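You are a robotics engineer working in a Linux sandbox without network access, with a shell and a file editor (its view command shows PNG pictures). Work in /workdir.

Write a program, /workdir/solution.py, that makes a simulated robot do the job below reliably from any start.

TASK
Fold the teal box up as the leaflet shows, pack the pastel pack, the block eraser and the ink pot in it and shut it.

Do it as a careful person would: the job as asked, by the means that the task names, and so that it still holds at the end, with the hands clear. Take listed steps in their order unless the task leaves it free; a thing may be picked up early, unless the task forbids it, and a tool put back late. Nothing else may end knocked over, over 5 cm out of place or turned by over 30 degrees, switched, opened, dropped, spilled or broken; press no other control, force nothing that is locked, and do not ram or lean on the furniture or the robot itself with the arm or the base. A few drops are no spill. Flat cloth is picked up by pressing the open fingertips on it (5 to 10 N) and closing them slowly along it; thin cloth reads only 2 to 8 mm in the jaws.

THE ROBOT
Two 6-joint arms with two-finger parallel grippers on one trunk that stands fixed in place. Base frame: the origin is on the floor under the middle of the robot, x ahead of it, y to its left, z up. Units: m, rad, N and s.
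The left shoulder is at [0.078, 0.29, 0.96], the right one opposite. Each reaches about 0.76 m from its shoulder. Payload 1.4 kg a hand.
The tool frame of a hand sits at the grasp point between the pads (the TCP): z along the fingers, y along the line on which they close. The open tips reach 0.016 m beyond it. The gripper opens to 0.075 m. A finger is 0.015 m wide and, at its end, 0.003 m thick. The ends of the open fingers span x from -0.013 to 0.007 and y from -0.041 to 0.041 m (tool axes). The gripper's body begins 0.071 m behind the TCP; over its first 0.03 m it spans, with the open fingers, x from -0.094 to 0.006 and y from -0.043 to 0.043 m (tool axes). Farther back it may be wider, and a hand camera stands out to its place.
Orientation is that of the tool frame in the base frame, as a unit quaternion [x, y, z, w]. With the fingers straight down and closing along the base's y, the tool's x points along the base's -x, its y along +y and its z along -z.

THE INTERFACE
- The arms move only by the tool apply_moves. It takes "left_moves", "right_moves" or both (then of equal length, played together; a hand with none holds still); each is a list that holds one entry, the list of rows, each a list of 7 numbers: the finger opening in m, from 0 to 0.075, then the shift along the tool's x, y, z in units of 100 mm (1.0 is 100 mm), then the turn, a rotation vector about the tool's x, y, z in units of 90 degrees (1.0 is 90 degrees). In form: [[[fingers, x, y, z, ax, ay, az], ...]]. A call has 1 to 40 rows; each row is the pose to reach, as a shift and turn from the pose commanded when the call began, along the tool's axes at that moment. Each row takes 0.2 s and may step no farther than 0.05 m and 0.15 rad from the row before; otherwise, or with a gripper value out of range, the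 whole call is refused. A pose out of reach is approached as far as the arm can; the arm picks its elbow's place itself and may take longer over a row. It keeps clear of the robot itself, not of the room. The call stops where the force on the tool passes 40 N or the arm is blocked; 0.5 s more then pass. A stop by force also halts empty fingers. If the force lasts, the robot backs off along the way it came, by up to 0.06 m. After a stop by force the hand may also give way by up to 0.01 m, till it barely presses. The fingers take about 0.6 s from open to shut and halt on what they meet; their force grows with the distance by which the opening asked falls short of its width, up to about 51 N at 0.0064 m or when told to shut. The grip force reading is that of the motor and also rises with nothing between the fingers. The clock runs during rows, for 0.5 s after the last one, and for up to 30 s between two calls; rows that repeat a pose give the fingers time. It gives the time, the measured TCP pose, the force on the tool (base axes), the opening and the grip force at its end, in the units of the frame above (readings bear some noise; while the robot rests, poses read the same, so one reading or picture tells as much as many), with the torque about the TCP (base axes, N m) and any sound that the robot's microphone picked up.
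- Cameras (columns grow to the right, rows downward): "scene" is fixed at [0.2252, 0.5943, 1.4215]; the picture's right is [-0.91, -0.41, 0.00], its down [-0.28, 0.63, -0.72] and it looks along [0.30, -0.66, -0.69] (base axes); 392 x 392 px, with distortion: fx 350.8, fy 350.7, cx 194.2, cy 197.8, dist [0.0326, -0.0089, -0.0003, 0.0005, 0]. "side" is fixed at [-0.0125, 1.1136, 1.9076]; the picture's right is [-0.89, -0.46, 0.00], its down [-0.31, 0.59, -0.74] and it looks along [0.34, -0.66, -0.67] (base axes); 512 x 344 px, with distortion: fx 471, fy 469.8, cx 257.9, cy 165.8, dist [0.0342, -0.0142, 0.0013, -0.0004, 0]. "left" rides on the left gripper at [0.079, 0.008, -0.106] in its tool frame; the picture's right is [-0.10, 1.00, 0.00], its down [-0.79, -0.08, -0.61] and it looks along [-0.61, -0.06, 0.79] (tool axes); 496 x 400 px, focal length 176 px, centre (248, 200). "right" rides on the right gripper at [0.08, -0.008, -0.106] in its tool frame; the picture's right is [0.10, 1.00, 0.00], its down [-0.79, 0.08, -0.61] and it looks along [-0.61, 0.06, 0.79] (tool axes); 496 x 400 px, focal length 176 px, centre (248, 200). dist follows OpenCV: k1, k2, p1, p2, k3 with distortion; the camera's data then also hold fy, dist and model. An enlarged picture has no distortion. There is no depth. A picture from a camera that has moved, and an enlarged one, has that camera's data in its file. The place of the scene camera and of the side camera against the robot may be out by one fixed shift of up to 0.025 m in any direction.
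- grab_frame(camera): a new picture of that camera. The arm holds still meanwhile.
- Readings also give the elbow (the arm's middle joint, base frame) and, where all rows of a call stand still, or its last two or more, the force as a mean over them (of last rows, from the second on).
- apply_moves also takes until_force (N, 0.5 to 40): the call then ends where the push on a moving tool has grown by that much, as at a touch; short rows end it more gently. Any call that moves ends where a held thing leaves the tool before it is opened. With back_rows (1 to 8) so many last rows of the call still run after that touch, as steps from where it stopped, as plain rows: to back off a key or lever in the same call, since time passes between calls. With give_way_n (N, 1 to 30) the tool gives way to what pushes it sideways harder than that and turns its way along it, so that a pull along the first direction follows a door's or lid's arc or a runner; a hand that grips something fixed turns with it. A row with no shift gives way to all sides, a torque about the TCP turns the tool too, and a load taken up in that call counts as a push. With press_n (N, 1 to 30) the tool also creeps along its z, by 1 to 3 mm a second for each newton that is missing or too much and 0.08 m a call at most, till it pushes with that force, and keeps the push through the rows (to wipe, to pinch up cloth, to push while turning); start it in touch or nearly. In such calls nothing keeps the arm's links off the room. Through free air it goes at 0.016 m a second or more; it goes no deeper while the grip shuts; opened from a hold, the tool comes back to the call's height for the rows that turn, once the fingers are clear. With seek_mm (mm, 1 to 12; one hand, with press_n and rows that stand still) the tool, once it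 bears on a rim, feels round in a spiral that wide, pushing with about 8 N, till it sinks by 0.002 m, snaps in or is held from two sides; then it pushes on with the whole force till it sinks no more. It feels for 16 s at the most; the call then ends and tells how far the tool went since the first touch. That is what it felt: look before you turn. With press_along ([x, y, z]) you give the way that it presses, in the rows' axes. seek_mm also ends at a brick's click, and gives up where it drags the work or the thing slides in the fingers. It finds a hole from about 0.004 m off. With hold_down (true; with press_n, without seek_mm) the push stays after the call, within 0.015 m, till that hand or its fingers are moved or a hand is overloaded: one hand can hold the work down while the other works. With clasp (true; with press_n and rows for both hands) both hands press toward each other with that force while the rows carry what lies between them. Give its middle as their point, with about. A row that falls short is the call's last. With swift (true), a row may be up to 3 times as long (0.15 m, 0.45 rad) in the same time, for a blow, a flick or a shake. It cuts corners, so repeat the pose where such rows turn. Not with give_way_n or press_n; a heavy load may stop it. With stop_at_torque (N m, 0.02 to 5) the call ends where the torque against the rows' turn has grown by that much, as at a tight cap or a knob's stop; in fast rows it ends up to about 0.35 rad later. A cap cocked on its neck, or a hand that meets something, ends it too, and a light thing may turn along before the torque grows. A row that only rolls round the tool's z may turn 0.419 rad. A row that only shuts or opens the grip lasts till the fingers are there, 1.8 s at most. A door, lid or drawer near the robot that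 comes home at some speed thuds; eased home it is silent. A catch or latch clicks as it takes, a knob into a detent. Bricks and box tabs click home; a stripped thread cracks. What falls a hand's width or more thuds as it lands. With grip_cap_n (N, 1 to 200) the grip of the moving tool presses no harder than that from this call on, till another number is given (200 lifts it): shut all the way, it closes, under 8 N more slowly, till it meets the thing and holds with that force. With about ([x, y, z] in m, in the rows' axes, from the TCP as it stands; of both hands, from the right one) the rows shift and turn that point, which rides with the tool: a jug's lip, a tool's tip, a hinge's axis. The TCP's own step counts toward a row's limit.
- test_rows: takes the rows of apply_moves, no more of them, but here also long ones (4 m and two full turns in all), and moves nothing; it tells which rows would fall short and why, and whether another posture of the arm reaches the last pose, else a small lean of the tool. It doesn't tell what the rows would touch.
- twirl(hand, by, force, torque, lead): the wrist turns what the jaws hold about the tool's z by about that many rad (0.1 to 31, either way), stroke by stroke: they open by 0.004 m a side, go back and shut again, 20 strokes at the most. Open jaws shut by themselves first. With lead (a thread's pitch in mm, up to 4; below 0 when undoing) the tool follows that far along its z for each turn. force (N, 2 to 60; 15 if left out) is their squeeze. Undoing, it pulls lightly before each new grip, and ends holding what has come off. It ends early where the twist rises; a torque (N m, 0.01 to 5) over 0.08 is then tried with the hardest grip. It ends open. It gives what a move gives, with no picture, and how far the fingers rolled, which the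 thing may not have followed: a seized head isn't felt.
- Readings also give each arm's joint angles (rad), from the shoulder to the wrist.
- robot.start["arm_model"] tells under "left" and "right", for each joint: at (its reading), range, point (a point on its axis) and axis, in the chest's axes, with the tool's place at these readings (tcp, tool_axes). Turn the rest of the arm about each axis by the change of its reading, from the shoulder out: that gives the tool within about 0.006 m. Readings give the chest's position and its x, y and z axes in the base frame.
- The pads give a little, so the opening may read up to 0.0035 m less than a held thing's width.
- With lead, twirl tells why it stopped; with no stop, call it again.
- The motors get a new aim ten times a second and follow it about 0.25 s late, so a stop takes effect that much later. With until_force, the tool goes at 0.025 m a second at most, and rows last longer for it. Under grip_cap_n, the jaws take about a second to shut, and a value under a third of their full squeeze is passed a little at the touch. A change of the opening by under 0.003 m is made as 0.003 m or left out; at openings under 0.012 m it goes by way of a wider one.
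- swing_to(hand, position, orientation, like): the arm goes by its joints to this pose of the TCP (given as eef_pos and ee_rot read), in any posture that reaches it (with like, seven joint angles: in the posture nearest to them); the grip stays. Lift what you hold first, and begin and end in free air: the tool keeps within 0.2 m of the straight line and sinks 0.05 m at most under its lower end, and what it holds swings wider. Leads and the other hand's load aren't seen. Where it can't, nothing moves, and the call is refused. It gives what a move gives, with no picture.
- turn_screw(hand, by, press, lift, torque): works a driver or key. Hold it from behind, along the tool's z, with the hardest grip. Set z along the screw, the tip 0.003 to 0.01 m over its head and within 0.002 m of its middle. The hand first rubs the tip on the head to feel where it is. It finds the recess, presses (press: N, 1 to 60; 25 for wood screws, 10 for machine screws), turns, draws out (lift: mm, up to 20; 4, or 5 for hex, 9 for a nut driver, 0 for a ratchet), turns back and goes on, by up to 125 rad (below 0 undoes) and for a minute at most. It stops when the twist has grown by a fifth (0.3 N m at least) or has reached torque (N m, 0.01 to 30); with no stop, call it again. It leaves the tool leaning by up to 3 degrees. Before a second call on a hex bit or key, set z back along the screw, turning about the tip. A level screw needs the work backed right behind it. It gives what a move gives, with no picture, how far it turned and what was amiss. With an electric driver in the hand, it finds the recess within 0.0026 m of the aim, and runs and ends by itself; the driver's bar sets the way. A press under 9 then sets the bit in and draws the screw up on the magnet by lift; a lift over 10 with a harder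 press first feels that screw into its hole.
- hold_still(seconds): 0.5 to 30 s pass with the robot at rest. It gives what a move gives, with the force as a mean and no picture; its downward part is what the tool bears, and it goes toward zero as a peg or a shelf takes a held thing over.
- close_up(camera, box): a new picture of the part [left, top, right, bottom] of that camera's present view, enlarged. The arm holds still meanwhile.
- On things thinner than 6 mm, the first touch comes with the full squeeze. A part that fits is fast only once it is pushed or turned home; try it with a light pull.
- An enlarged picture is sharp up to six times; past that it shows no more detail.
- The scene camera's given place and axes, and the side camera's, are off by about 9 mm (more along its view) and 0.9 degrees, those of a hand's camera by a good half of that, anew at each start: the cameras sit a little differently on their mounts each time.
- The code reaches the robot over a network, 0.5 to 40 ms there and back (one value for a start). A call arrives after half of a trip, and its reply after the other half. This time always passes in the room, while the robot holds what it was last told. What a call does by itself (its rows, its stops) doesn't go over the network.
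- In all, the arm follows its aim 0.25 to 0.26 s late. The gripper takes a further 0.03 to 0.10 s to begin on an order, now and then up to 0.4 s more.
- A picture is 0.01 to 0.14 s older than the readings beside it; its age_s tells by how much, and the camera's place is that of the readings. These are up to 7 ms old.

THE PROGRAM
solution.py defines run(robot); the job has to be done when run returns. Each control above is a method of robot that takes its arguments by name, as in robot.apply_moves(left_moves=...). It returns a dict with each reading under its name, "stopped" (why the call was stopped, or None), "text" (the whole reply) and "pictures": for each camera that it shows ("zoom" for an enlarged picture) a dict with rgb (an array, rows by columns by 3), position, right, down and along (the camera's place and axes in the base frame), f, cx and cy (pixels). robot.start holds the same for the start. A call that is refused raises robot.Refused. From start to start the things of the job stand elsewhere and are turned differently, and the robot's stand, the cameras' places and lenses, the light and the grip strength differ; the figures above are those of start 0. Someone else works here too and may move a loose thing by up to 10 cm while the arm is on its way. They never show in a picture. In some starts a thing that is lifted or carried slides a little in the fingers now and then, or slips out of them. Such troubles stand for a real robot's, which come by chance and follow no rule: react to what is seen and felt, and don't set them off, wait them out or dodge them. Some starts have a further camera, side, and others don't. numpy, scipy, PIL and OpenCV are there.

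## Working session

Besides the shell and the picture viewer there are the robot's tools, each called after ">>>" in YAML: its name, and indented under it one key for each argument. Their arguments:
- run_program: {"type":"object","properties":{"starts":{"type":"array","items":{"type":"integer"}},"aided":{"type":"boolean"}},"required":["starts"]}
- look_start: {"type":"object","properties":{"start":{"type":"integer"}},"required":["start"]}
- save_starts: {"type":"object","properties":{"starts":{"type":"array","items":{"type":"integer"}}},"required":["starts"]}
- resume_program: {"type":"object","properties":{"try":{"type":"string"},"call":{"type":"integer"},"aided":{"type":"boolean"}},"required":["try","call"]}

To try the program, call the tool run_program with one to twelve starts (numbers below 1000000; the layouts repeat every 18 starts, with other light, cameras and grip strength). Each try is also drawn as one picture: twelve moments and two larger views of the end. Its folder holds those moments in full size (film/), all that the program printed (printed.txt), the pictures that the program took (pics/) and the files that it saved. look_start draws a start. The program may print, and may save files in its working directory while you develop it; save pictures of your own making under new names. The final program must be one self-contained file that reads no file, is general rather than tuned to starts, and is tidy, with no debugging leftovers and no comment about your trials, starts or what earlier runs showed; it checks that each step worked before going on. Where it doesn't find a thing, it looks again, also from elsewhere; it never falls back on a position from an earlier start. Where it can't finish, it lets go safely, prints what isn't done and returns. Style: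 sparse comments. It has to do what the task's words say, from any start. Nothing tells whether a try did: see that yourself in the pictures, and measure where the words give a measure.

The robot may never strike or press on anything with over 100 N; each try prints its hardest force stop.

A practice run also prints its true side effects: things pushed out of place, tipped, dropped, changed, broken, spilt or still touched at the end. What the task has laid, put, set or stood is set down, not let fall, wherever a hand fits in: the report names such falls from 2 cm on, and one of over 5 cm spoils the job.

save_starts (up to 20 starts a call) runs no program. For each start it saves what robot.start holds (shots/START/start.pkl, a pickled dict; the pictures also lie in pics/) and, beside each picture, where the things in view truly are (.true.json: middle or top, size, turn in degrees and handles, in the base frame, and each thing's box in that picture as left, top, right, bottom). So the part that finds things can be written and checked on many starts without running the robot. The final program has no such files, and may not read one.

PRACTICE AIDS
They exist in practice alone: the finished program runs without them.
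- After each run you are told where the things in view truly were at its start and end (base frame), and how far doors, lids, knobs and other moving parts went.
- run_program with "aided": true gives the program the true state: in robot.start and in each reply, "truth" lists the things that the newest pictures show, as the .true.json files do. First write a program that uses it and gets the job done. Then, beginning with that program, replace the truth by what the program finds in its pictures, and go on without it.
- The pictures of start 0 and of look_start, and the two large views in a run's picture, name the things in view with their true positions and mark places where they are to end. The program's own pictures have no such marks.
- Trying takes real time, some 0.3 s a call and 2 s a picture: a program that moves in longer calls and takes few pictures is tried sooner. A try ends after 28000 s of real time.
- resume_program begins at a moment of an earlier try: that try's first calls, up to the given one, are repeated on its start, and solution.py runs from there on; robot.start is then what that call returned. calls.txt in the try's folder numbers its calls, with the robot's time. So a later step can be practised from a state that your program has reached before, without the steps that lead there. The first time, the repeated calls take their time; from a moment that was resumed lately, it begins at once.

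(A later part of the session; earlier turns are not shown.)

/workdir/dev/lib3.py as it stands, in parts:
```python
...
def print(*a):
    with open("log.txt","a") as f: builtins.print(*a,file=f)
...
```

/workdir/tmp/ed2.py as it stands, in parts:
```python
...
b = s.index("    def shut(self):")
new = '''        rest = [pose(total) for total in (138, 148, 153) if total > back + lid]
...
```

```bash
cd /workdir && cat src/e_job.py
```

```text
# ---------------------------------------------------------------- the job

ROLL = ['front', 'top', 'inner']
LOCKED = ROLL + [side + part for side in SIDES.values() for part in ('side', 'front ear')]
# The lid's fold at which its flap hangs clear above the front wall.
AJAR = 64
# The middle of the crease, the panel's width, and how far to bend it so that it stays about upright.
PANELS = dict(side=(0, 0.1015, 0.0435, 131), wing=(0.162, 0.097, 0.0345, 155))


def outward(step, low, high):
    return sorted(range(low, high + 1, step), key=abs)


def aloof(places, points):
    """How far, seen from above, each place is from the nearest point."""
    return KDTree(points[:, :2]).query(places[..., :2])[0]


def reared(degrees):
    """Tips the flat blank about its front edge."""
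    R, edge = turn(V, -degrees), -0.157 * U
    return frame(R, edge - R @ edge)


class Hinge:
    """Places round a crease, by angle from the flat panel and radius."""

    def __init__(self, pivot, axis, out):
        self.pivot, self.axis, self.out = pivot, axis, out

    def radial(self, angle):
        return turn(self.axis, angle) @ self.out

    def at(self, angle, radius):
        return self.pivot + radius * self.radial(angle)

    def polar(self, p):
        arm = p - self.pivot
        return wrap(bearing(arm @ self.out, arm @ self.radial(90)) - 90) + 90, norm(np.cross(arm, self.axis))


class Job(Cell):

    def begin(self):
        """Finds the fingertips, the blank and what lies round it; looks from other places if need be."""
        self.anchor(self.hands[-1], self.hands[-1].parked())
        for hand in self.hands.values():
            self.calibrate(hand)
        for x, y in (0.3, 0.15), (0.35, 0.17), (0.3, 0.24), (0.4, 0.14):
            for hand in self.hands.values():
                self.anchor(hand, hand.overhead(x, hand.side * y))
            views = {hand: self.picture(hand.name) for hand in self.hands.values()}
            if any(self.search(hand, view) for hand, view in views.items()):
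                break
        else:
            raise Trouble('the blank was not found')
        fit = self.fit(self.hands[-1], views[self.hands[-1]])
        if fit['share'] > 0.5:
            self.accept(fit)
        self.chart(views)
        for hand, thing in itertools.product(views, self.things):
            self.spot(hand, views[hand], thing)
        for hand in views:
            self.anchor(hand, hand.parked())

    def let_go(self):
        """Sets down what a hand holds and takes both hands away."""
        hands = sorted(self.hands.values(), key=lambda hand: norm(hand.push))
        for hand in hands:
            with suppress(Trouble):
                if hand.adrift:
                    self.anchor(hand, hand.q)
                elif norm(hand.at - hand.goal[0]) > 0.015:
                    hand.go(dict(EASE, q=hand.q))
        for hand in hands:
            if hand.grip is not None and hand.opening > 0.024:
                with suppress(Trouble):
                    hand.go(*hand.toward(hand.goal[0] * [1, 1, 0] + 0.004 * UP, 0.006), until_force=12)
            if norm(hand.aim - hand.parked()) > 0.3:
                self.withdraw(hand, hand.opening + 0.01, 0.03)
                hand.park()

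    def survey(self):
        """Finds the box anew from high above."""
        self.let_go()
        for name in self.leeway.keys() - self.unsure.keys():
            self.expect(name, self.angle(name), max(0, self.angle(name) - 25), self.angle(name) + 10)
        for s, x, y in (1, 0.3, 0.15), (-1, 0.32, -0.05), (1, 0.4, 0.2):
            hand = self.hands[s]
            hand.go(dict(q=hand.overhead(x, y), gap=0.075))
            found = self.search(hand, self.picture(hand.name))
            hand.park()
            if found:
                return
        raise Trouble('the box was not found')

    def achieve(self, what, done, step, tries=10):
        """Repeats a step until the box shows that it worked."""
        self.setbacks, lost = 0, False
        for self.attempt in range(tries + 1):
            try:
                if lost:
                    self.survey()
                lost = False
                if done():
                    return
                if self.attempt < tries:
                    step()
            except (Trouble, ValueError) as trouble:
                print(f'Setback while trying to {what}: {trouble}.')
                say('!! %s: %s' % (what, trouble))  #D
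                self.setbacks, lost = self.setbacks + 1, True
        raise Trouble('could not ' + what)

    def angle(self, name):
        return self.angles.get(name, 0)

    @property
    def ahead(self):
        """1 where the lid points away from the robot, else -1."""
        return 1 if np.cos(self.state[3]) > 0 else -1

    @property
    def middle(self):
        """Where along a side to work: at its middle, unless that is too near the robot."""
        return self.ahead * np.clip(0.31 - self.state[0], 0, 0.035)

    def facing(self, pitch=0, yaw=0):
        """Fingers down and square to the box, then rolled by yaw and tipped away from the robot by pitch."""
        return turn(V, -pitch * self.ahead) @ turn(UP, yaw + 90 * (1 - self.ahead)) @ DOWN

    def hold(self, hand, spot, away, push, yaw=0, pitches=outward(5, -15, 45)):
        """Presses the box down at a spot with shut fingertips, leaning out of the other hand's way."""
        if norm(hand.push - push) < 1 and norm(hand.at - spot) < 0.015:
            return
        self.hands[-hand.side].park()
        hand.finger = 0
        options = (turn(np.cross(UP, away), 22) @ self.facing(pitch, yaw) for pitch in pitches)
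        R = first(R for R in options if hand.reaches([(spot + 0.025 * UP, R), (spot, R)], margin=0.2))
        hand.go(*hand.route(spot + 0.025 * UP, R, 0))
        hand.settle(0.003)
        self.look(hand)
        hand.go(dict(p=spot, R=R, pace=0.012), dict(push=push * UP), dict(push=push))
        say('hold', hand)  #D
        if norm(hand.at - spot) > 0.02:
            raise Trouble('the box gave way under the hand')

    def pry(self, hand, hinge, thrust):
        """Bears on a flat panel's edge and lifts it by friction, a few degrees at a time."""
        (angle, edge), force = hinge.polar(hand.at), 3
        to = angle
        for _ in range(12):
            to, before, e = max(to, angle + 11), angle, hinge.radial(angle + 3)
            hand.go(dict(p=hinge.at(to, edge), push=force * np.cross(hinge.axis, e) - thrust * e, rows=3))
            angle, radius = hinge.polar(hand.at)
            D.trace.append('%.0f/%.0f/%.0f' % (angle, (radius - edge) * 1e3, D.ang.get(D.name, 0)))  #D
            if abs(radius - edge) > 0.005 or angle > 42:
                return
            force += 1.2 * (angle < before + 4)

    def sweep(self, hand, hinge, radius, course, force):
        """Leads a fingertip round a hinge through these angles, against a panel's face."""
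        for to in course:
            for _ in range(4):
                bias, start = hand.catch_up(), hinge.polar(hand.goal[0])[0]
                hand.go(*(dict(p=hinge.at(a, radius), bias=bias, push=force * np.cross(hinge.axis, hinge.radial(a)))
                          for a in np.linspace(start, to, int(abs(to - start) / 4) + 2)[1:]))
                if hinge.polar(hand.at)[0] > to - (2 if to == course[-1] else 7):
                    break

    def fold_up(self, s, part):
        """Lifts a flat side or wing by its edge; once it stands off the table, gets under it and bends it well over."""
        name, out = SIDES[s] + part, s * V
        worker, holder = self.hands[s * self.ahead], self.hands[-s * self.ahead]
        (u, v, width, last), now = PANELS[part], self.angle(name)
        u = u or self.middle
        hinge, radius = Hinge(vec(u, s * v, HALF), s * U, out), width - 0.0105
        thrust = 11.5 if now >= 7 else 15.5 + self.attempt % 4
        if part == 'wing' and name in self.deepest and now > 60:
            last = min(self.deepest[name] + 3 + max(0, 90 - now), last + 13)
        self.hold(holder, vec(u, -s * 0.045, 2 * HALF), -out, (thrust - 6.5) * out - 21 * UP)
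        worker.finger = worker.side
        places = [hinge.at(*place) for place in ((0, 0.06), (45, 0.085), (150, 0.035), (90, 0.06))]
        options = (turn(hinge.axis, -10 if now < 7 else -20) @ self.facing(pitch, worker.side * np.clip(pitch, -5, 5))
                   for pitch in outward(3, -15, 48))
        R = first(R for R in options if worker.reaches([(p, R) for p in places], 0.04, 0.2))
        log('lift', name, 'pitch %.0f' % np.degrees(np.arcsin(R[0, 2])))  #D
        if now < 7:
            edge = hinge.at(0, width) - HALF * UP
            worker.go(*worker.route(edge + 0.01 * out + 0.02 * UP, R, 0.04, worker.side))
            worker.settle()
            self.look(worker)
            self.expect(name, 12, 0, 110)
            worker.go(dict(p=edge + 0.008 * out, R=R, pace=0.01), dict(push=-5 * UP, rows=2),
                      dict(p=edge - 0.004 * out, pace=0.004), dict(push=-5 * UP - thrust * out, rows=3),
                      dict(push=-thrust * out))
            say('edge', worker); D.name, D.trace = name, []  #D
            self.pry(worker, hinge, thrust)
            log('pry', *D.trace)  #D
            worker.go(dict(push=ZERO), dict(EASE, p=edge + 0.007 * out + 0.055 * UP, pace=0.01))
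        else:
            start = max(0, now - 35)
            self.expect(name, 0.6 * last, 0, 115)
            worker.go(*worker.route(hinge.at(0, width + 0.016) + 0.04 * UP, R, 0.04, worker.side),
                      dict(p=hinge.at(start, width + 0.013), push=-2 * UP * (start == 0), pace=0.015),
                      dict(p=hinge.at(start, radius + 0.003), pace=0.006), dict(push=-2.5 * out))
            self.sweep(worker, hinge, radius, [a for a in (35, 75, 110, last - 6, last) if a > start + 15], 2.5)
            say('over', worker)  #D
            self.deepest[name] = last
            self.call('hold_still', seconds=12)
            worker.go(EASE, dict(p=hinge.at(70, 0.06), pace=0.01))
        self.look(holder)
        if now >= 7 and abs(self.angle(name) - 0.6 * last) > 7:
            self.expect(name, 0.6 * last, 0, 115)
            self.look(worker)

    def grasp(self, name, spot, along, flip, tilt, angles):
        """The pose of fingertips that reach along a panel to a spot on it, one on each face."""
        T = self.blank.frames({**self.angles, **angles})[name]
        y, z = flip * T[:3, 2], T[:3, :3] @ along
        return apply(T, spot), np.c_[np.cross(y, z), y, z] @ turn(V, tilt)

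    def straddle(self, hand, pose, gap, depth=0.035):
        """Brings the open fingers over a panel's edge. pose() gives their place from the newest estimate."""
        hand.go(*hand.route(*backed(pose(), depth), gap))
        hand.settle()
        self.look(hand)
        hand.go(*trail([backed(pose(), depth), pose()], pace=0.012))
        hand.settle()

    def withdraw(self, hand, gap=0.025, depth=0.04):
        hand.go(*hand.release(gap), *hand.toward(backed(hand.goal, depth)[0], 0.015), grip_cap_n=200)

    def seize(self, hand, name, spot, course=lambda p, R: (), angles=None):
        """Grips a side at a spot, in such a way that the hand can go on along a course."""
        def pose(flip, tilt):
            return self.grasp(name, spot, -np.sign(spot[1]) * V, flip, tilt, angles or {})

        self.hands[-hand.side].park()
        hand.finger = 0
        way = first((flip, tilt) for tilt in outward(6, -36, 30) for flip in SIDES if hand.reaches(
            [backed(pose(flip, tilt)), pose(flip, tilt), *course(*pose(flip, tilt))], margin=0.11))
        self.straddle(hand, lambda: pose(*way), 0.04)
        hand.go(dict(gap=0.003, grip=0, rows=5))
        if hand.opening < 0.001:
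            raise Trouble(f'the {name} was missed')

    def carry(self, hand, s, u, places, angles=None):
        """Slides the box by a side through places: x, y, yaw, and how far it rears up on its front edge."""
        def course(p, R):
            for x, y, yaw, rear in places:
                there = self.box(vec(x, y, self.state[2] + 0.002, np.radians(yaw)))
                T = np.linalg.inv(self.box()) @ there @ reared(rear)
                yield apply(T, p), T[:3, :3] @ R

        name = SIDES[s] + 'side'
        self.seize(hand, name, vec(u, s * 0.127, 0), course, angles)
        p, R, _ = hand.place(hand.q, 0)
        hand.go(*trail(course(p, R), pace=0.015))
        hand.settle()
        say('carried', hand)  #D
        T = self.box() @ frame(*hand.place(hand.q, 0)[1::-1]) @ np.linalg.inv(frame(R, p))
        self.state[[0, 1, 3]] = *T[:2, 3], np.radians(bearing(*T[:2, 0]))
        self.unsettle(0.005, 2)
        if name in self.leeway:
            self.expect(name, self.angle(name), 55, 100)
        self.withdraw(hand)
        self.look(hand)

    def finger_room(self, s, part):
        u, v, width, _ = PANELS[part]
        return lattice(u + self.ahead * vec(-0.01, 0.015, 0.04), [s * (v + width + 0.022)], [0])

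    def choose_place(self, x, y, yaw, front, wanted=None, rear=0):
        """A place near this one where the box and the wanted points have room, and how much worse its present one is.
        The table has to bear the box from front on."""
        cloud = apply(reared(rear), self.blank.cloud(self.angles)[::5])
        cloud = cloud[cloud[:, 2] < 0.06]

        def cost(place):
            T = self.mapped(vec(*place[:2], self.state[2], np.radians(place[2])))
            lack = max(0, 0.012 - self.room(apply(T, cloud)).min()) + max(0, self.edge - T[0, 3] - front)
            lack += 0 if wanted is None else max(0, 0.012 - self.room(apply(T, wanted), 0.025).min())
            lack += 0.3 * max(0, 0.04 - self.clearance(apply(T, cloud)).min())
            return abs(place - vec(x, y, yaw)) @ vec(1, 0.3, 0.0025) + 4 * (place[1] - y) ** 2 + 3 * lack

        best = min(lattice(x + np.arange(-5, 10) / 100, np.arange(2, 20) / 100, yaw + vec(0, -6, 6)), key=cost)
        return best, cost(vec(*self.state[:2], yaw + wrap(np.degrees(self.state[3]) - yaw))) - cost(best)

    def berth(self, x, y, front, wanted=None, yaw=None):
        """Slides the box by a side to where the next step goes well."""
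        x, yaw = x + (0, 0.008, -0.01)[self.setbacks % 3], yaw or 87 * (1 - self.ahead)
        for _ in range(2):
            place, gain = self.choose_place(x, y, yaw, front, wanted)
            if gain < (0.012 if self.setbacks else 0.02):
                return
            log('berth', mm(place[:2]), place[2], 'gain %.3f' % gain)  #D
            s = self.ahead if self.angle(SIDES[self.ahead] + 'side') > 60 else -self.ahead
            self.carry(self.hands[s * self.ahead], s, self.middle, [(*place, 0)])

    def turn_round(self):
        """Rears the box up on its front edge and swings the lid away from the robot, over the things to be packed."""
        self.berth(0.41, 0.11, -0.03, yaw=207)
        start, last = np.degrees(self.state[3]) % 360, self.choose_place(0.34, 0.11, 360, -0.03)[0]
< truncated lines 306-691 >
...aloof(paths, points))
        free = room.min(0) >= min(norm(thing.size[:2]) / 2, room[0, 0] - 0.003)
        merit = room[-1].clip(max=0.06) - 0.3 * abs(norm((places - shoulder)[:, :2]) - 0.4) - 0.1 * norm(places - here)
        heading, own = bearing(*(here - shoulder)[:2]), bearing(*self.lies(thing)[:2, 0])
        swings = sorted((0, -15, 15), key=lambda swing: tall * abs(wrap(heading + swing - own, 90)))
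        ends = [places[i] for i in np.argsort(-merit) if free[i] and norm(places[i] - here) > 0.025][:40:4]
        holds = [(0.016, 0.008, thing.size[0]), (0.006, 0.016, thing.size[0])] * tall + [(0, thing.size[2], 0)]
        for (depth, height, width), end, pitch, swing in itertools.product(holds, ends, outward(3, -36, 63), swings):
            for roll in [0] if width else (-90, 90, 0):
                R = turn(UP, heading + swing) @ self.facing(pitch, roll)
                poses = [(p + R[:, 2] * [depth, depth, 0] + height * UP, R) for p in np.linspace(here, end, 17)]
                way = [raised(poses[0], 0.025), *poses[::8], raised(poses[-1], 0.025)]
                if hand.solve(*poses[0], margin=0.08) is not None and all(
                        spare(points, pose, 2 * width) > 0.006 for pose in poses) and hand.reaches(way, margin=0.08):
                    yield poses[::8], width

    def nudges(self, hand, thing):
        """Ways to drag a thing that fell badly under the shut fingertips: over onto its face, or off the walls."""
        T, points = self.lies(thing), self.hindrances(thing)
        corners = apply(T, thing.corners)
        spot = corners[corners[:, 2] > corners[:, 2].max() - 0.002].mean(0)
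        if thing.tilted:
            way = T[:3, 2] * [1, 1, 0] / norm(T[:2, 2])
            way = max(way, -way, key=lambda way: aloof(np.linspace(0.02 * way, 0.05 * way, 4) + spot, points).min())
            end = vec(*(spot + 0.045 * way)[:2], thing.size[2] + 0.008)
            strokes = [(spot + d * way - max(d, 0) / 2 * UP, spot + 0.024 * way - 0.006 * UP, end)
                       for d in (-0.003, 0.003, 0.009)]
        else:
            shifts = sorted(lattice(*[np.linspace(-0.03, 0.03, 11)] * 2, [0]), key=norm)[1:]
            strokes = [np.linspace(spot, spot + shift * (1 + 0.026 / norm(shift)), 3) + 2 * HALF * UP
                       for shift in shifts for there in [frame(np.eye(3), shift) @ T]
                       if thing.fits(there, -0.002) and thing.gap(there, points).min() > 0][:3]
        for stroke, pitch, yaw in itertools.product(strokes, outward(8, -24, 40), outward(30, -60, 120)):
            poses = [(p, turn(UP, yaw) @ self.facing(pitch)) for p in stroke]
            if min(spare(points, pose, 0) for pose in poses) > 0.002 and hand.reaches([raised(poses[0], 0.04), *poses]):
                yield poses, 0

    def handlings(self, hand, thing):
        drags = self.nudges if thing.packed or thing.tilted else self.fetches
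        return itertools.chain(self.carries(hand, thing), drags(hand, thing))

    def lower_in(self, hand, over, put):
        """Whether the box shows below and the held thing comes down on its floor."""
        if self.peek(hand)[1] < 0.45:
            return False
        hand.go(*trail([over]))
        hand.settle(0.002)
        hand.go(*trail([put], pace=0.008), dict(push=-2 * UP, rows=2))
        return hand.at[2] < put[0][2] + 0.0085

    def transfer(self, hand, thing, poses, width):
        def held():
            return width == 0 or -0.006 < hand.opening - width < 0.016

        pick, *way, put = poses
        fetching = len(way) == 1
        gap = 0 if width == 0 else 0.07 if fetching else min(width + 0.022, 0.075)
        top = apply(self.lies(thing), thing.corners)[:, 2].max()
        hand.go(*trail([raised(pick, top + 0.008 - pick[0][2])], gap=gap, pace=0.012))
        hand.settle(0.002)
        hand.go(*trail([pick], pace=0.008), dict(push=-(4 if width == 0 else 1.5 * (not fetching)) * UP, rows=2))
        thing.forget()
        if width:
            hand.go(dict(gap=width, grip=0, rows=9), grip_cap_n=8)
        say('took', hand)  #D
        if fetching and held():
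            hand.go(*trail([*way, put], pace=0.01))
        elif held():
            D.drop(hand, thing, way)  #D
            hand.go(dict(push=ZERO), *trail(way[:1], pace=0.015), *trail(way[1:], pace=0.025))
            say('over', hand)  #D
            if held() and not self.lower_in(hand, way[-1], put) and held():
                hand.go(dict(push=ZERO), *trail(way[::-1], pace=0.02), *trail([pick], pace=0.008))
                for other in self.things:
                    other.forget()
                raise Trouble(f'the {thing.name} found no place in the box')
        say('put', hand)  #D
        thing.upset = not held() if width else thing.upset
        p, gap = hand.goal[0], gap if fetching else max(width, hand.opening) + 0.012
        hand.go(dict(gap=gap, grip=None, rows=4), grip_cap_n=200)
        hand.go(EASE, *hand.toward(p + (0.025 if fetching else 0.055) * UP, 0.012))
        hand.go(*hand.leave(), dict(gap=0.075))
        self.glance(hand, thing)

    def take(self, hand, thing):
        """Goes above a thing until a look from there bears the plan out, and then moves it."""
        other, poses = self.hands[-hand.side], None
        if thing.packed and not any(self.carries(hand, thing)):
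            self.seize(other, SIDES[other.side] + 'side', vec(0, other.side * 0.127, 0))
        else:
            other.park()
        for looks in range(4):
            before, (poses, width) = poses, first(self.handlings(hand, thing))
            log('plan', thing.name, len(poses), mm([width]), *('%.0f/%.0f' % (bearing(*R[:2, 1]) - 90, np.degrees(np.arccos(-R[2, 2]))) for _, R in (poses[0], poses[-1])), mm(poses[-1][0][:2]))  #D
            p, R = poses[0]
            near = before and norm(p - before[0][0]) < 0.025 and norm(R[:, 2] - before[0][1][:, 2]) < 0.5
            if not near or norm(rotvec(R.T @ before[0][1])) > 0.5:
                hand.go(*hand.route(p + (hand.above(p, R, 0, None)[0] - p) * 0.4, R, 0.075))
            if near or looks == 3:
                return self.transfer(hand, thing, poses, width)
            hand.settle()
            if not self.glance(hand, thing) or thing.stowed:
                return

    def pack(self):
        """Takes the next thing to a good place in the box, or at least nearer."""
        loose = [thing for thing in self.things if not thing.stowed]
        for hand in self.hands.values():
            hand.finger = 0
        for thing in loose:
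            if thing.pose is None:
                return self.find(thing)
            if thing.packed and (self.attempt > 7 or not any(self.handlings(self.hands[-1], thing))):
                thing.stowed = True
                return
        beside = [thing.pose[1, 3] for thing in loose if not thing.packed and thing.pose[1, 3] < self.state[1]]
        y = max(beside + [-0.05]) + 0.15 + 0.03 * (self.setbacks % 3)
        self.berth(0.365, y, -0.047, lattice([0, 0.1], [-0.125], [0]))
        pairs = itertools.product((self.hands[-1], self.hands[1]), loose)
        self.take(*first(pair for pair in pairs if any(self.handlings(*pair))))

    def lid_pose(self, back, lid, least=0):
        """The shut fingers' edge on the lid's corner, so aslant that it keeps the box down; at last their tip on it."""
        T = self.blank.frames({'back': back, 'lid': lid})['lid']
        pitch = np.interp(back + lid, (50, 90, 130, 142, 159, 180), (least, 36, 48, 48, 25, 10))
        R = turn(V, -pitch) @ turn(U, -np.interp(lid, (15, 40), (25, 38))) @ self.facing()
        down = R[:, 2] / norm(R[::2, 2])
        down = down if back + lid < 90 + pitch else down[1] * V - T[:3, 0]
        return apply(T, vec(0.2265, 0.013, -HALF)) + 0.028 * down - 0.006 * R[:, 0], R

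    def lower_lid(self):
        """The left hand pulls the lid over until the flap hangs above the front wall; the right one stops the box."""
        hand, helper = self.hands[1], self.hands[-1]
        R, stop = turn(V, -27) @ turn(U, 38) @ self.facing(0, 90), vec(-0.071, -0.028, 0.033)

        def pose(total, least=0):
            return self.lid_pose(min(90, total - lid), max(lid, total - 90), least)

        def ways():
            for least in range(0, 36, 3):
                poses = [pose(total, least) for total in np.linspace(back + lid, max(90, back + lid), 8)]
                behind = poses[0][0] - 0.028 * poses[0][1][:, 0], poses[0][1]
                if hand.reaches([backed(behind, 0.05), behind] + poses):
                    yield [backed(behind, 0.05), behind] + poses

        hand.finger = 0
        self.let_go()
        back, lid = self.angle('back'), self.angle('lid')
        hand.go(*hand.route(*first(ways())[0], 0))
        helper.go(*helper.route(stop + vec(-0.008, 0, 0.03), R, 0))
        self.look(helper)
        helper.go(dict(p=stop - 0.006 * U, R=R, pace=0.01), dict(p=stop))
        helper.settle(0.002)
        back, lid = self.angle('back'), self.angle('lid')
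        stops = trail(first(ways()), pace=0.008)
        self.expect('back', 90, 25, 92)
        self.expect('lid', AJAR, 0, 98)
        hand.go(*stops[:2], dict(stops[2], pace=0.005, push=-U), *stops[3:])
        for p, R in (pose(total) for total in (102, 114, 126) if total > back + lid + 4):
            self.shove(hand, [p], 2, R=R)
            say('lid', hand, helper)  #D
        rest = [pose(total) for total in (138, 148, 153) if total > back + lid]
        hand.go(*trail(rest, pace=0.006, bias=np.zeros(6), push=-1.5 * UP))
        for _ in range(4):
            lack = 500 * (hand.at - self.lid_pose(90, AJAR)[0]) @ turn(V, 90 - AJAR)[:, 2]
            say('69 felt %.0f' % (AJAR - lack), hand, helper)  #D
            if abs(lack) < 3:
                return
            hand.go(dict(p=hand.goal[0] - 0.0016 * np.clip(lack, -8, 8) * UP))
        if abs(lack) > 7:
            raise Trouble('the lid does not come down')

    def cage(self, lid, pitch, gap, lift=0):
        """A stop for the right hand: its far finger on the lid, the near one before the flap."""
        R = turn(V, -pitch) @ turn(U, 33) @ self.facing(0, 90)
        spot = apply(self.blank.frames({'back': 90, 'lid': lid})['lid'], vec(0.205, -0.055, -HALF))
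        return dict(p=spot - 0.006 * R[:, 0] + lift * UP, R=R, gap=gap, pace=0.005)

    def tuck_flap(self):
        """The right hand takes the lid over and squeezes the flap in, against the left one behind the box."""
        hand, prop = self.hands[-1], self.hands[1]
        hand.finger, behind = -1, vec(0.0715, -0.04, 0.028)
        p = hand.goal[0]
        hand.go(dict(p=p - 0.01 * U), dict(p=p + vec(-0.015, -0.01, 0.095), pace=0.012),
                dict(self.cage(AJAR, 10, 0.06, 0.038), pace=0.01), self.cage(AJAR, 10, 0.06, 0.015))
        hand.settle(0.002)
        say('over', hand)  #D
        hand.go(dict(self.cage(AJAR, 10, 0.06), push=-1.2 * UP))
        p = prop.goal[0]
        prop.go(dict(EASE, p=p + 0.025 * UP, pace=0.008),
                dict(p=behind + vec(0.012, 0, 0.06), R=turn(U, -35) @ self.facing()),
                dict(p=behind + 0.012 * U, pace=0.015), dict(p=behind, pace=0.004))
        prop.settle(0.002)
        for force in 4.5, 5.5:
            hand.go(dict(bias=hand.catch_up()))
            say('caged', hand, prop)  #D
            hand.go(dict(self.cage(AJAR, 12, 0.038), rows=4))
            self.play({hand: [dict(self.cage(AJAR, 36, 0.025), push=3 * U - 1.5 * UP, rows=8),
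                              dict(push=force * U - 1.5 * UP, rows=4)],
                       prop: [dict(push=-3 * U), dict(push=-force * U)]})
            say('tucked', hand, prop)  #D
            hand.go(dict(self.cage(75, 36, 0.024), push=hand.push - UP, pace=0.004))
            say('in', hand, prop)  #D
            self.play({hand: [dict(self.cage(78, 12, 0.024), push=-3 * UP, rows=6)], prop: [EASE]})
            say('upright', hand, prop)  #D
            hand.go(dict(self.cage(90, 0, 0.027), push=-2 * UP, rows=3))
            say('press', hand, prop)  #D
            if hand.at[2] < 0.067:
                hand.go(dict(push=-4 * UP))
                break
            hand.go(dict(EASE, gap=0.06, rows=3), dict(self.cage(AJAR - 2, 10, 0.06), push=-UP))
        prop.go(dict(p=behind + 0.012 * U), dict(p=behind + vec(0.02, 0, 0.07)))
        prop.park()
        self.call('hold_still', seconds=4)
        say('held', hand)  #D
        p = hand.goal[0]
        hand.go(dict(EASE, rows=3), dict(p=p + 0.02 * UP, pace=0.004), dict(p=p + vec(-0.02, 0, 0.12), pace=0.012))

    def shut(self):
        self.berth(0.36, 0.1, -0.047)
        self.lower_lid()
        self.tuck_flap()
        self.hands[-1].park()
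        self.expect('back', 87, 25, 92)
        self.expect('lid', 92, 0, 98)
        self.expect('flap', 87, 25, 92)
        self.unsettle(0.015, 6)
        hand = self.hands[1]
        hand.go(dict(q=hand.overhead(0.3, self.state[1] + 0.1), gap=0.075))
        self.look(hand)

    def fold_side(self, s):
        if self.angle(SIDES[-s] + 'side') > 60:
            self.berth(0.36 if self.ahead > 0 else 0.43, 0.11, -0.03, self.finger_room(s, 'side'))
        self.fold_up(s, 'side')

    def fold_wing(self, s):
        self.berth(0.312, 0.09, 0.005, self.finger_room(s, 'wing'))
        self.fold_up(s, 'wing')

    def steps(self):
        """What is to be done, how to tell that it is, and a step toward it."""
        def past(name, least):
            return lambda: self.angle(name) > least

        def packed(count):
            return lambda: sum(thing.stowed for thing in self.things) >= count

        def berthed(step, *place):
            return lambda: (self.berth(*place), step())

        def cramped(s):
            room = self.room(apply(self.mapped(), self.finger_room(s, 'side')), 0.025).min()
            return max(0, 0.005 - room), -s * self.ahead

        for s in sorted(SIDES, key=cramped):
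            yield f'fold up the {SIDES[s]}side', past(SIDES[s] + 'side', 66), partial(self.fold_side, s)
        yield 'turn the lid away', lambda: self.ahead > 0, self.turn_round
        for s, (e, ear) in itertools.product((-1, 1), ((1, 'back ear'), (-1, 'front ear'))):
            yield (f'fold in the {SIDES[s]}{ear}', past(SIDES[s] + ear, 76),
                   berthed(partial(self.fold_ear, s, e), 0.365, 0.11, -0.03))
        yield 'roll in the front wall', lambda: min(map(self.angle, ROLL)) > 83, self.fold_front
        for s in SIDES:
            yield f'fold in the {SIDES[s]}wing', past(SIDES[s] + 'wing', 87.5), partial(self.fold_wing, s)
        yield 'raise the back wall', past('back', 28), berthed(self.raise_back, 0.32, 0.1, -0.05)
        yield 'fold in the flap', past('flap', 48), berthed(self.fold_flap, 0.318, 0.1, 0)
        for count in 1, 2, 3:
            yield 'pack the things', packed(count), self.pack
        yield 'shut the lid', lambda: self.angle('back') + self.angle('lid') > 168, self.shut
```

View /workdir/runs/073_start108/film.png

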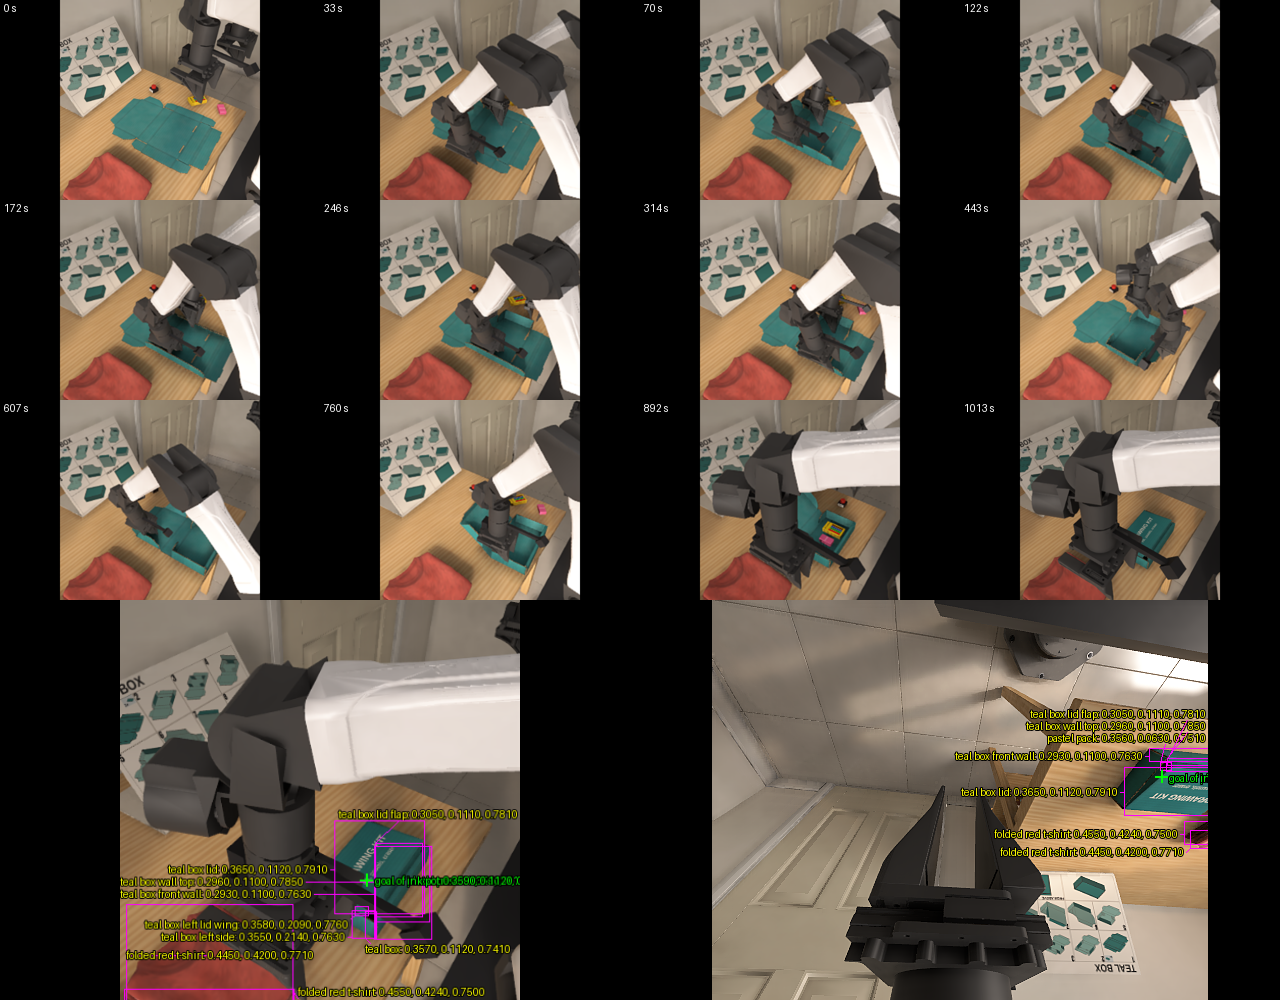

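```bash
cd /workdir && tail -40 runs/073_start108/calls.txt | cut -c1-260; ls runs/073_start108/film; ls runs/073_start108/pics | tail
```

```text
435 916.5 s apply_moves
436 917.3 s apply_moves
437 918.0 s apply_moves
438 920.3 s apply_moves
439 922.3 s apply_moves
440 924.0 s apply_moves
441 926.2 s apply_moves
442 926.2 s grab_frame
443 929.1 s apply_moves
444 933.6 s apply_moves
445 937.2 s apply_moves
446 942.1 s apply_moves
447 942.1 s grab_frame
448 944.8 s apply_moves
449 945.6 s apply_moves
450 953.3 s apply_moves
451 954.6 s apply_moves
452 955.8 s apply_moves
453 956.9 s apply_moves
454 959.6 s apply_moves
455 964.4 s apply_moves
456 965.7 s apply_moves
457 969.7 s apply_moves
458 970.4 s apply_moves
459 971.1 s apply_moves
460 972.5 s apply_moves
461 975.4 s apply_moves
462 977.6 s apply_moves
463 979.9 s apply_moves
464 981.6 s apply_moves
465 982.4 s apply_moves
466 983.7 s apply_moves
467 987.0 s apply_moves
468 991.5 s hold_still
469 995.7 s apply_moves
470 999.2 s apply_moves
471 1001.0 s apply_moves
472 1001.0 s grab_frame
473 1010.3 s apply_moves
474 1012.5 s apply_moves
00_0s.png
01_33s.png
02_70s.png
03_122s.png
04_172s.png
05_246s.png
06_314s.png
07_443s.png
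08_607s.png
09_760s.png
10_892s.png
11_1013s.png
479_right.json
479_right.png
486_right.json
486_right.png
495_right.json
495_right.png
501_right.json
501_right.png
527_left.json
527_left.png
```

```bash
cd /workdir && python3 -c "
from PIL import Image
a=Image.open('runs/073_start108/pics/527_left.png'); b=Image.open('runs/073_start108/film/11_1013s.png')
print(a.size,b.size)
c=Image.new('RGB',(992+b.width*2,max(800,b.height*2)))
c.paste(a.resize((992,800),Image.LANCZOS),(0,0)); c.paste(b.resize((b.width*2,b.height*2),Image.LANCZOS),(992,0)); c.save('tmp/v108.png')"; sed -n 306,691p src/e_job.py | head -200
```

```text
(496, 400) (640, 400)
        yaws = range(345, int(start) + 10, -15)
        swing = [(*self.choose_place(x, 0.11, yaw, -0.03, rear=13)[0], 13)
                 for x, yaw in zip(np.interp(yaws, (225, 265, 320), (0.405, 0.36, last[0])), yaws)]
        log('swing', *(mm(p[:2]) + '/%d' % p[2] for p in swing[::-1]), mm(last[:2]))  #D
        places = [(*self.state[:2], start, 5), *swing[::-1], (*last, 11), (*last, 0)]
        self.carry(self.hands[1], 1, 0.04, places, {'left side': 97})

    def fold_ear(self, s, e):
        """One stroke: takes an ear loosely between the fingers and rolls it in."""
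        side, name = SIDES[s] + 'side', SIDES[s] + ('front ear' if e < 0 else 'back ear')
        worker, now = self.hands[s * self.ahead], self.angle(name)
        self.hold(self.hands[-s * self.ahead], vec(-0.01, -s * 0.045, 2 * HALF), -s * V, -20 * UP)
        worker.finger = 0

        def pose(angle, slope, flip, tilt):
            depth = 0.126 - 0.004 * (angle - now) / 150
            spot = vec(e * (0.09 if flip * s * e < 0 else 0.097), s * depth, 0)
            return self.grasp(name, spot, -s * V, flip, tilt, {side: slope, name: angle})

        def start(course, way):
            return pose(now, self.angles[side], *way[1:])[0], pose(course[0], *way)[1]

        def plans():
            for last, tilt in itertools.product((150, 125, 100, 75, 55), (0, -12, 12, -24, 24)):
                for lead, flip in itertools.product((0, 20, 40), SIDES):
                    course, way = np.linspace(now + lead, last, 7), (80, flip, tilt)
                    poses = [backed(start(course, way)), start(course, way)] + [pose(a, *way) for a in course]
                    if last >= min(now * 1.8 + 15, 150) and worker.reaches(poses, margin=0.14):
                        yield course, way

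        course, way = first(plans())
        log('plan', name, ints(course[[0, -1]]), way)  #D
        self.straddle(worker, lambda: start(course, way), 0.036)
        self.expect(name, 0.57 * course[-1], 0, 120)
        self.expect(side, 79, 60, 95)
        self.unsettle(0.003, 2)
        worker.go(*trail([pose(course[0], *way)], gap=0.0045, rows=5),
                  *trail((pose(a, *way) for a in course[1:]), pace=0.008))
        say('rolled', worker)  #D
        self.call('hold_still', seconds=8 if course[-1] > 140 else 1)
        back = np.linspace(course[-1], max(course[0], self.angles[name]), 4)[1:]
        worker.go(*trail((pose(a, *way) for a in back), pace=0.01))
        self.withdraw(worker, 0.02)
        self.look(worker)

    def rock(self):
        """Breaks the front crease: tips the box by a side so that the table bends it."""
        hinge = -0.064 * U

        def pose(s, tilt, angle=0, slide=0):
            p, R = self.grasp(SIDES[s] + 'side', vec(-0.012, s * 0.121, 0), -s * V, -s, tilt, {})
            tip = turn(V, -angle)
            return hinge + tip @ (p - hinge) + (slide * U + 0.003 * UP) * angle / 60, tip @ R

        def plans():
            for last, s, slide, tilt in itertools.product((62, 54, 46), (-1, 1), (0.03, 0.06, 0.09, 0.12), (8, 0)):
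                hand, course = self.hands[s], np.linspace(0, last, 6)
                hand.finger = 0
                if hand.reaches([backed(pose(s, tilt))] + [pose(s, tilt, a, slide) for a in course], margin=0.14):
                    yield hand, (s, tilt), course, slide

        self.let_go()
        hand, way, course, slide = first(plans())
        log('plan rock', way, course[-1], slide)  #D
        self.straddle(hand, lambda: pose(*way), 0.03)
        hand.go(dict(gap=0.003, grip=0, rows=3))
        stops = trail((pose(*way, a, slide) for a in course), pace=0.01)
        self.expect('front', 0.45 * course[-1], 0, 60)
        self.unsettle(0.005, 2)
        hand.go(*stops[1:])
        say('rocked', hand)  #D
        self.call('hold_still', seconds=5)
        hand.go(*stops[-2::-1])
        self.withdraw(hand)
        self.look(hand)

    def clamp(self):
        """Holds the box by its right side, which then stands upright as a stop for the front wall."""
        hand, push = self.hands[-1], 2.5 * V - 15 * UP

        def pose(tilt):
            return self.grasp('right side', vec(0.012, -0.121, 0), V, 1, tilt, {'right side': 90})

        if norm(hand.push - push) > 1:
            self.hands[1].park()
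            hand.finger = 0
            tilt = first(t for t in (0, -10, -20) if hand.reaches([backed(pose(t)), pose(t)], margin=0.14))
            self.straddle(hand, lambda: pose(tilt), 0.045)
            hand.go(dict(gap=0.003, grip=0, rows=4), dict(push=push))
            self.angles['right side'], self.leeway['right side'] = 90, 6
            self.unsettle(0.003, 1)
            say('clamp', hand)  #D
            if norm(hand.at - hand.goal[0]) > 0.012 or hand.opening < 0.001:
                raise Trouble('the side was missed')

    def shove(self, hand, points, force, slack=0.004, **more):
        """Leads the working point along a path against a force, and leans harder while it trails."""
        path = np.array([hand.goal[0], *points])
        ways = np.diff(path, axis=0) / (norm(np.diff(path, axis=0))[:, None] + 1e-9)
        bias = hand.catch_up(gain=0.5)
        hand.go(*(dict(p=p, push=force * way, bias=bias, pace=0.008, **more) for p, way in zip(points, ways)))
        for _ in range(3):
            say('  shove', hand) if D.verbose else 0  #D
            if (path[-1] - hand.at) @ ways[-1] < slack:
                return True
            if norm(path[-1] - hand.at) > 0.022:
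                raise Trouble('the hand is held back')
            hand.go(dict(bias=hand.catch_up(), push=hand.push + ways[-1]))
        return (path[-1] - hand.at) @ ways[-1] < 2 * slack

    def rim(self, **angles):
        """Where a finger bears on the inner wall's outer face."""
        return apply(self.blank.frames({**self.angles, **angles})['inner'], vec(-0.146, 0.06, -HALF))

    def front_axes(self, lean):
        return turn(V, lean) @ turn(U, -16) @ self.facing(0, -90)

    def push_front(self, finger, gap):
        """Gets one finger of the left hand before the slanting front wall and pushes it upright."""
        hand, blade = self.hands[1], 0.004 * (finger > 0)
        self.clamp()
        out, hand.finger = turn(V, max(0, sum(map(self.angle, ROLL)) - 90)) @ -U, finger
        options = map(self.front_axes, range(0, 37, 4))
        R = first(R for R in options if hand.reaches([(self.rim() + 0.018 * out, R)], gap))
        log('plan front', '%.0f' % np.degrees(np.arcsin(R[0, 2])))  #D
        hand.go(*hand.route(self.rim() + 0.018 * out + 0.03 * UP, R, gap, finger))
        hand.settle()
        self.look(hand)
        path = [self.rim(front=a) + blade * out for a in np.linspace(self.angle('front'), 90, 6)]
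        self.expect('front', 50, 0, 95)
        hand.go(dict(p=path[0] + 0.016 * out, R=R, pace=0.012), dict(p=path[0] + 0.006 * out, pace=0.006))
        self.shove(hand, path[1:3], 2.5)
        self.shove(hand, path[3:], 2.5, R=self.front_axes(0))

    def raise_front(self):
        hand = self.hands[1]
        self.push_front(-1, 0.06)
        self.call('hold_still', seconds=4)
        hand.go(dict(EASE, p=self.rim(front=55), pace=0.01), dict(p=self.rim(front=55) + 0.03 * UP, pace=0.01))
        self.look(hand)

    def gather_front(self):
        """Rights a half rolled front wall that has sprung back, with the near finger; the far one ends above it."""
        def face(angle, off=0):
            return apply(self.blank.frames({'front': angle})['front'], vec(-0.09, 0.06, -HALF - off))

        hand, R = self.hands[1], self.front_axes(-28)
        self.clamp()
        hand.go(*hand.route(face(self.angle('front'), 0.035) + 0.04 * UP, R, 0.075, -1))
        hand.settle()
        self.look(hand)
        now = self.angle('front')
        self.expect('front', 50, 0, 95)
        hand.go(dict(p=face(now, 0.022) + 0.01 * UP, R=R, pace=0.012), dict(p=face(now, 0.006), pace=0.006))
        self.shove(hand, [face(angle) for angle in np.linspace(now, 88, 4)[1:]], 3.5)
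        hand.go(dict(gap=0.04, rows=5))
        say('gathered', hand)  #D
        hand.finger = 1

    def roll_front(self):
        """Rolls the inner wall over the ears with the far finger and pinches it shut, low down so that it slides."""
        hand = self.hands[1]
        if self.angle('top') + self.angle('inner') > 80:
            self.gather_front()
            stages = [(90, 22, 7, 0.04)]
        else:
            self.push_front(1, 0)
            stages = [(15, 10, 6, 0), (45, 8, 5, 0.04), (80, 8, 4, 0.065), (90, 22, 8, 0.06)]
            stages = [stage for stage in stages if sum(stage[:2]) > self.angle('top') + self.angle('inner')]
        self.expect('top', 50, 0, 60)
        self.expect('inner', 55, 0, 68)
        for top, inner, force, gap in stages + [(90, 45, 7, 0.036)]:
            self.shove(hand, [self.rim(front=90, top=top, inner=inner) - 0.003 * U], force, gap=gap)
            say('roll %d %d' % (top, inner), hand) if D.verbose else 0  #D
        if hand.at[2] > 0.034:
            raise Trouble('the inner wall does not go down')
        hand.go(dict(EASE, p=vec(-0.041, 0.06, 0.012), R=self.front_axes(0), gap=0.028, pace=0.004, push=-2 * UP))
        for _ in range(3):
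            say('low', hand)  #D
            hand.go(dict(EASE, p=vec(-0.047, 0.06, 0.007), gap=0.02, grip=None, pace=0.004),
                    dict(p=vec(-0.056, 0.06, 0.008), gap=0.0094, grip=0, rows=4), dict(rows=4))
            say('pinch', hand)  #D
            if hand.opening < 0.0115:
                break
        self.lock_front(hand, self.hands[-1])

    def lock_front(self, hand, other):
        """One hand keeps the fold shut, the other presses its tabs into the floor."""
        clicks = self.clicks
        hand.go(dict(push=-3 * UP, rows=4), grip_cap_n=8)
        self.withdraw(other, 0.02, 0.045)
        for u in -0.061, -0.065, -0.057, -0.071:
            spot = vec(u, -0.07, 0.048)
            over = dict(p=spot + 0.02 * UP, R=turn(U, 18) @ self.facing(), gap=0, pace=0.02)
            other.go(over)
            self.peek(other, dict(dict.fromkeys(LOCKED, 89), top=72, inner=108))
            other.go(over)
            other.settle(0.002)
            other.go(dict(p=spot, pace=0.005))
            for force in 6, 20:
```

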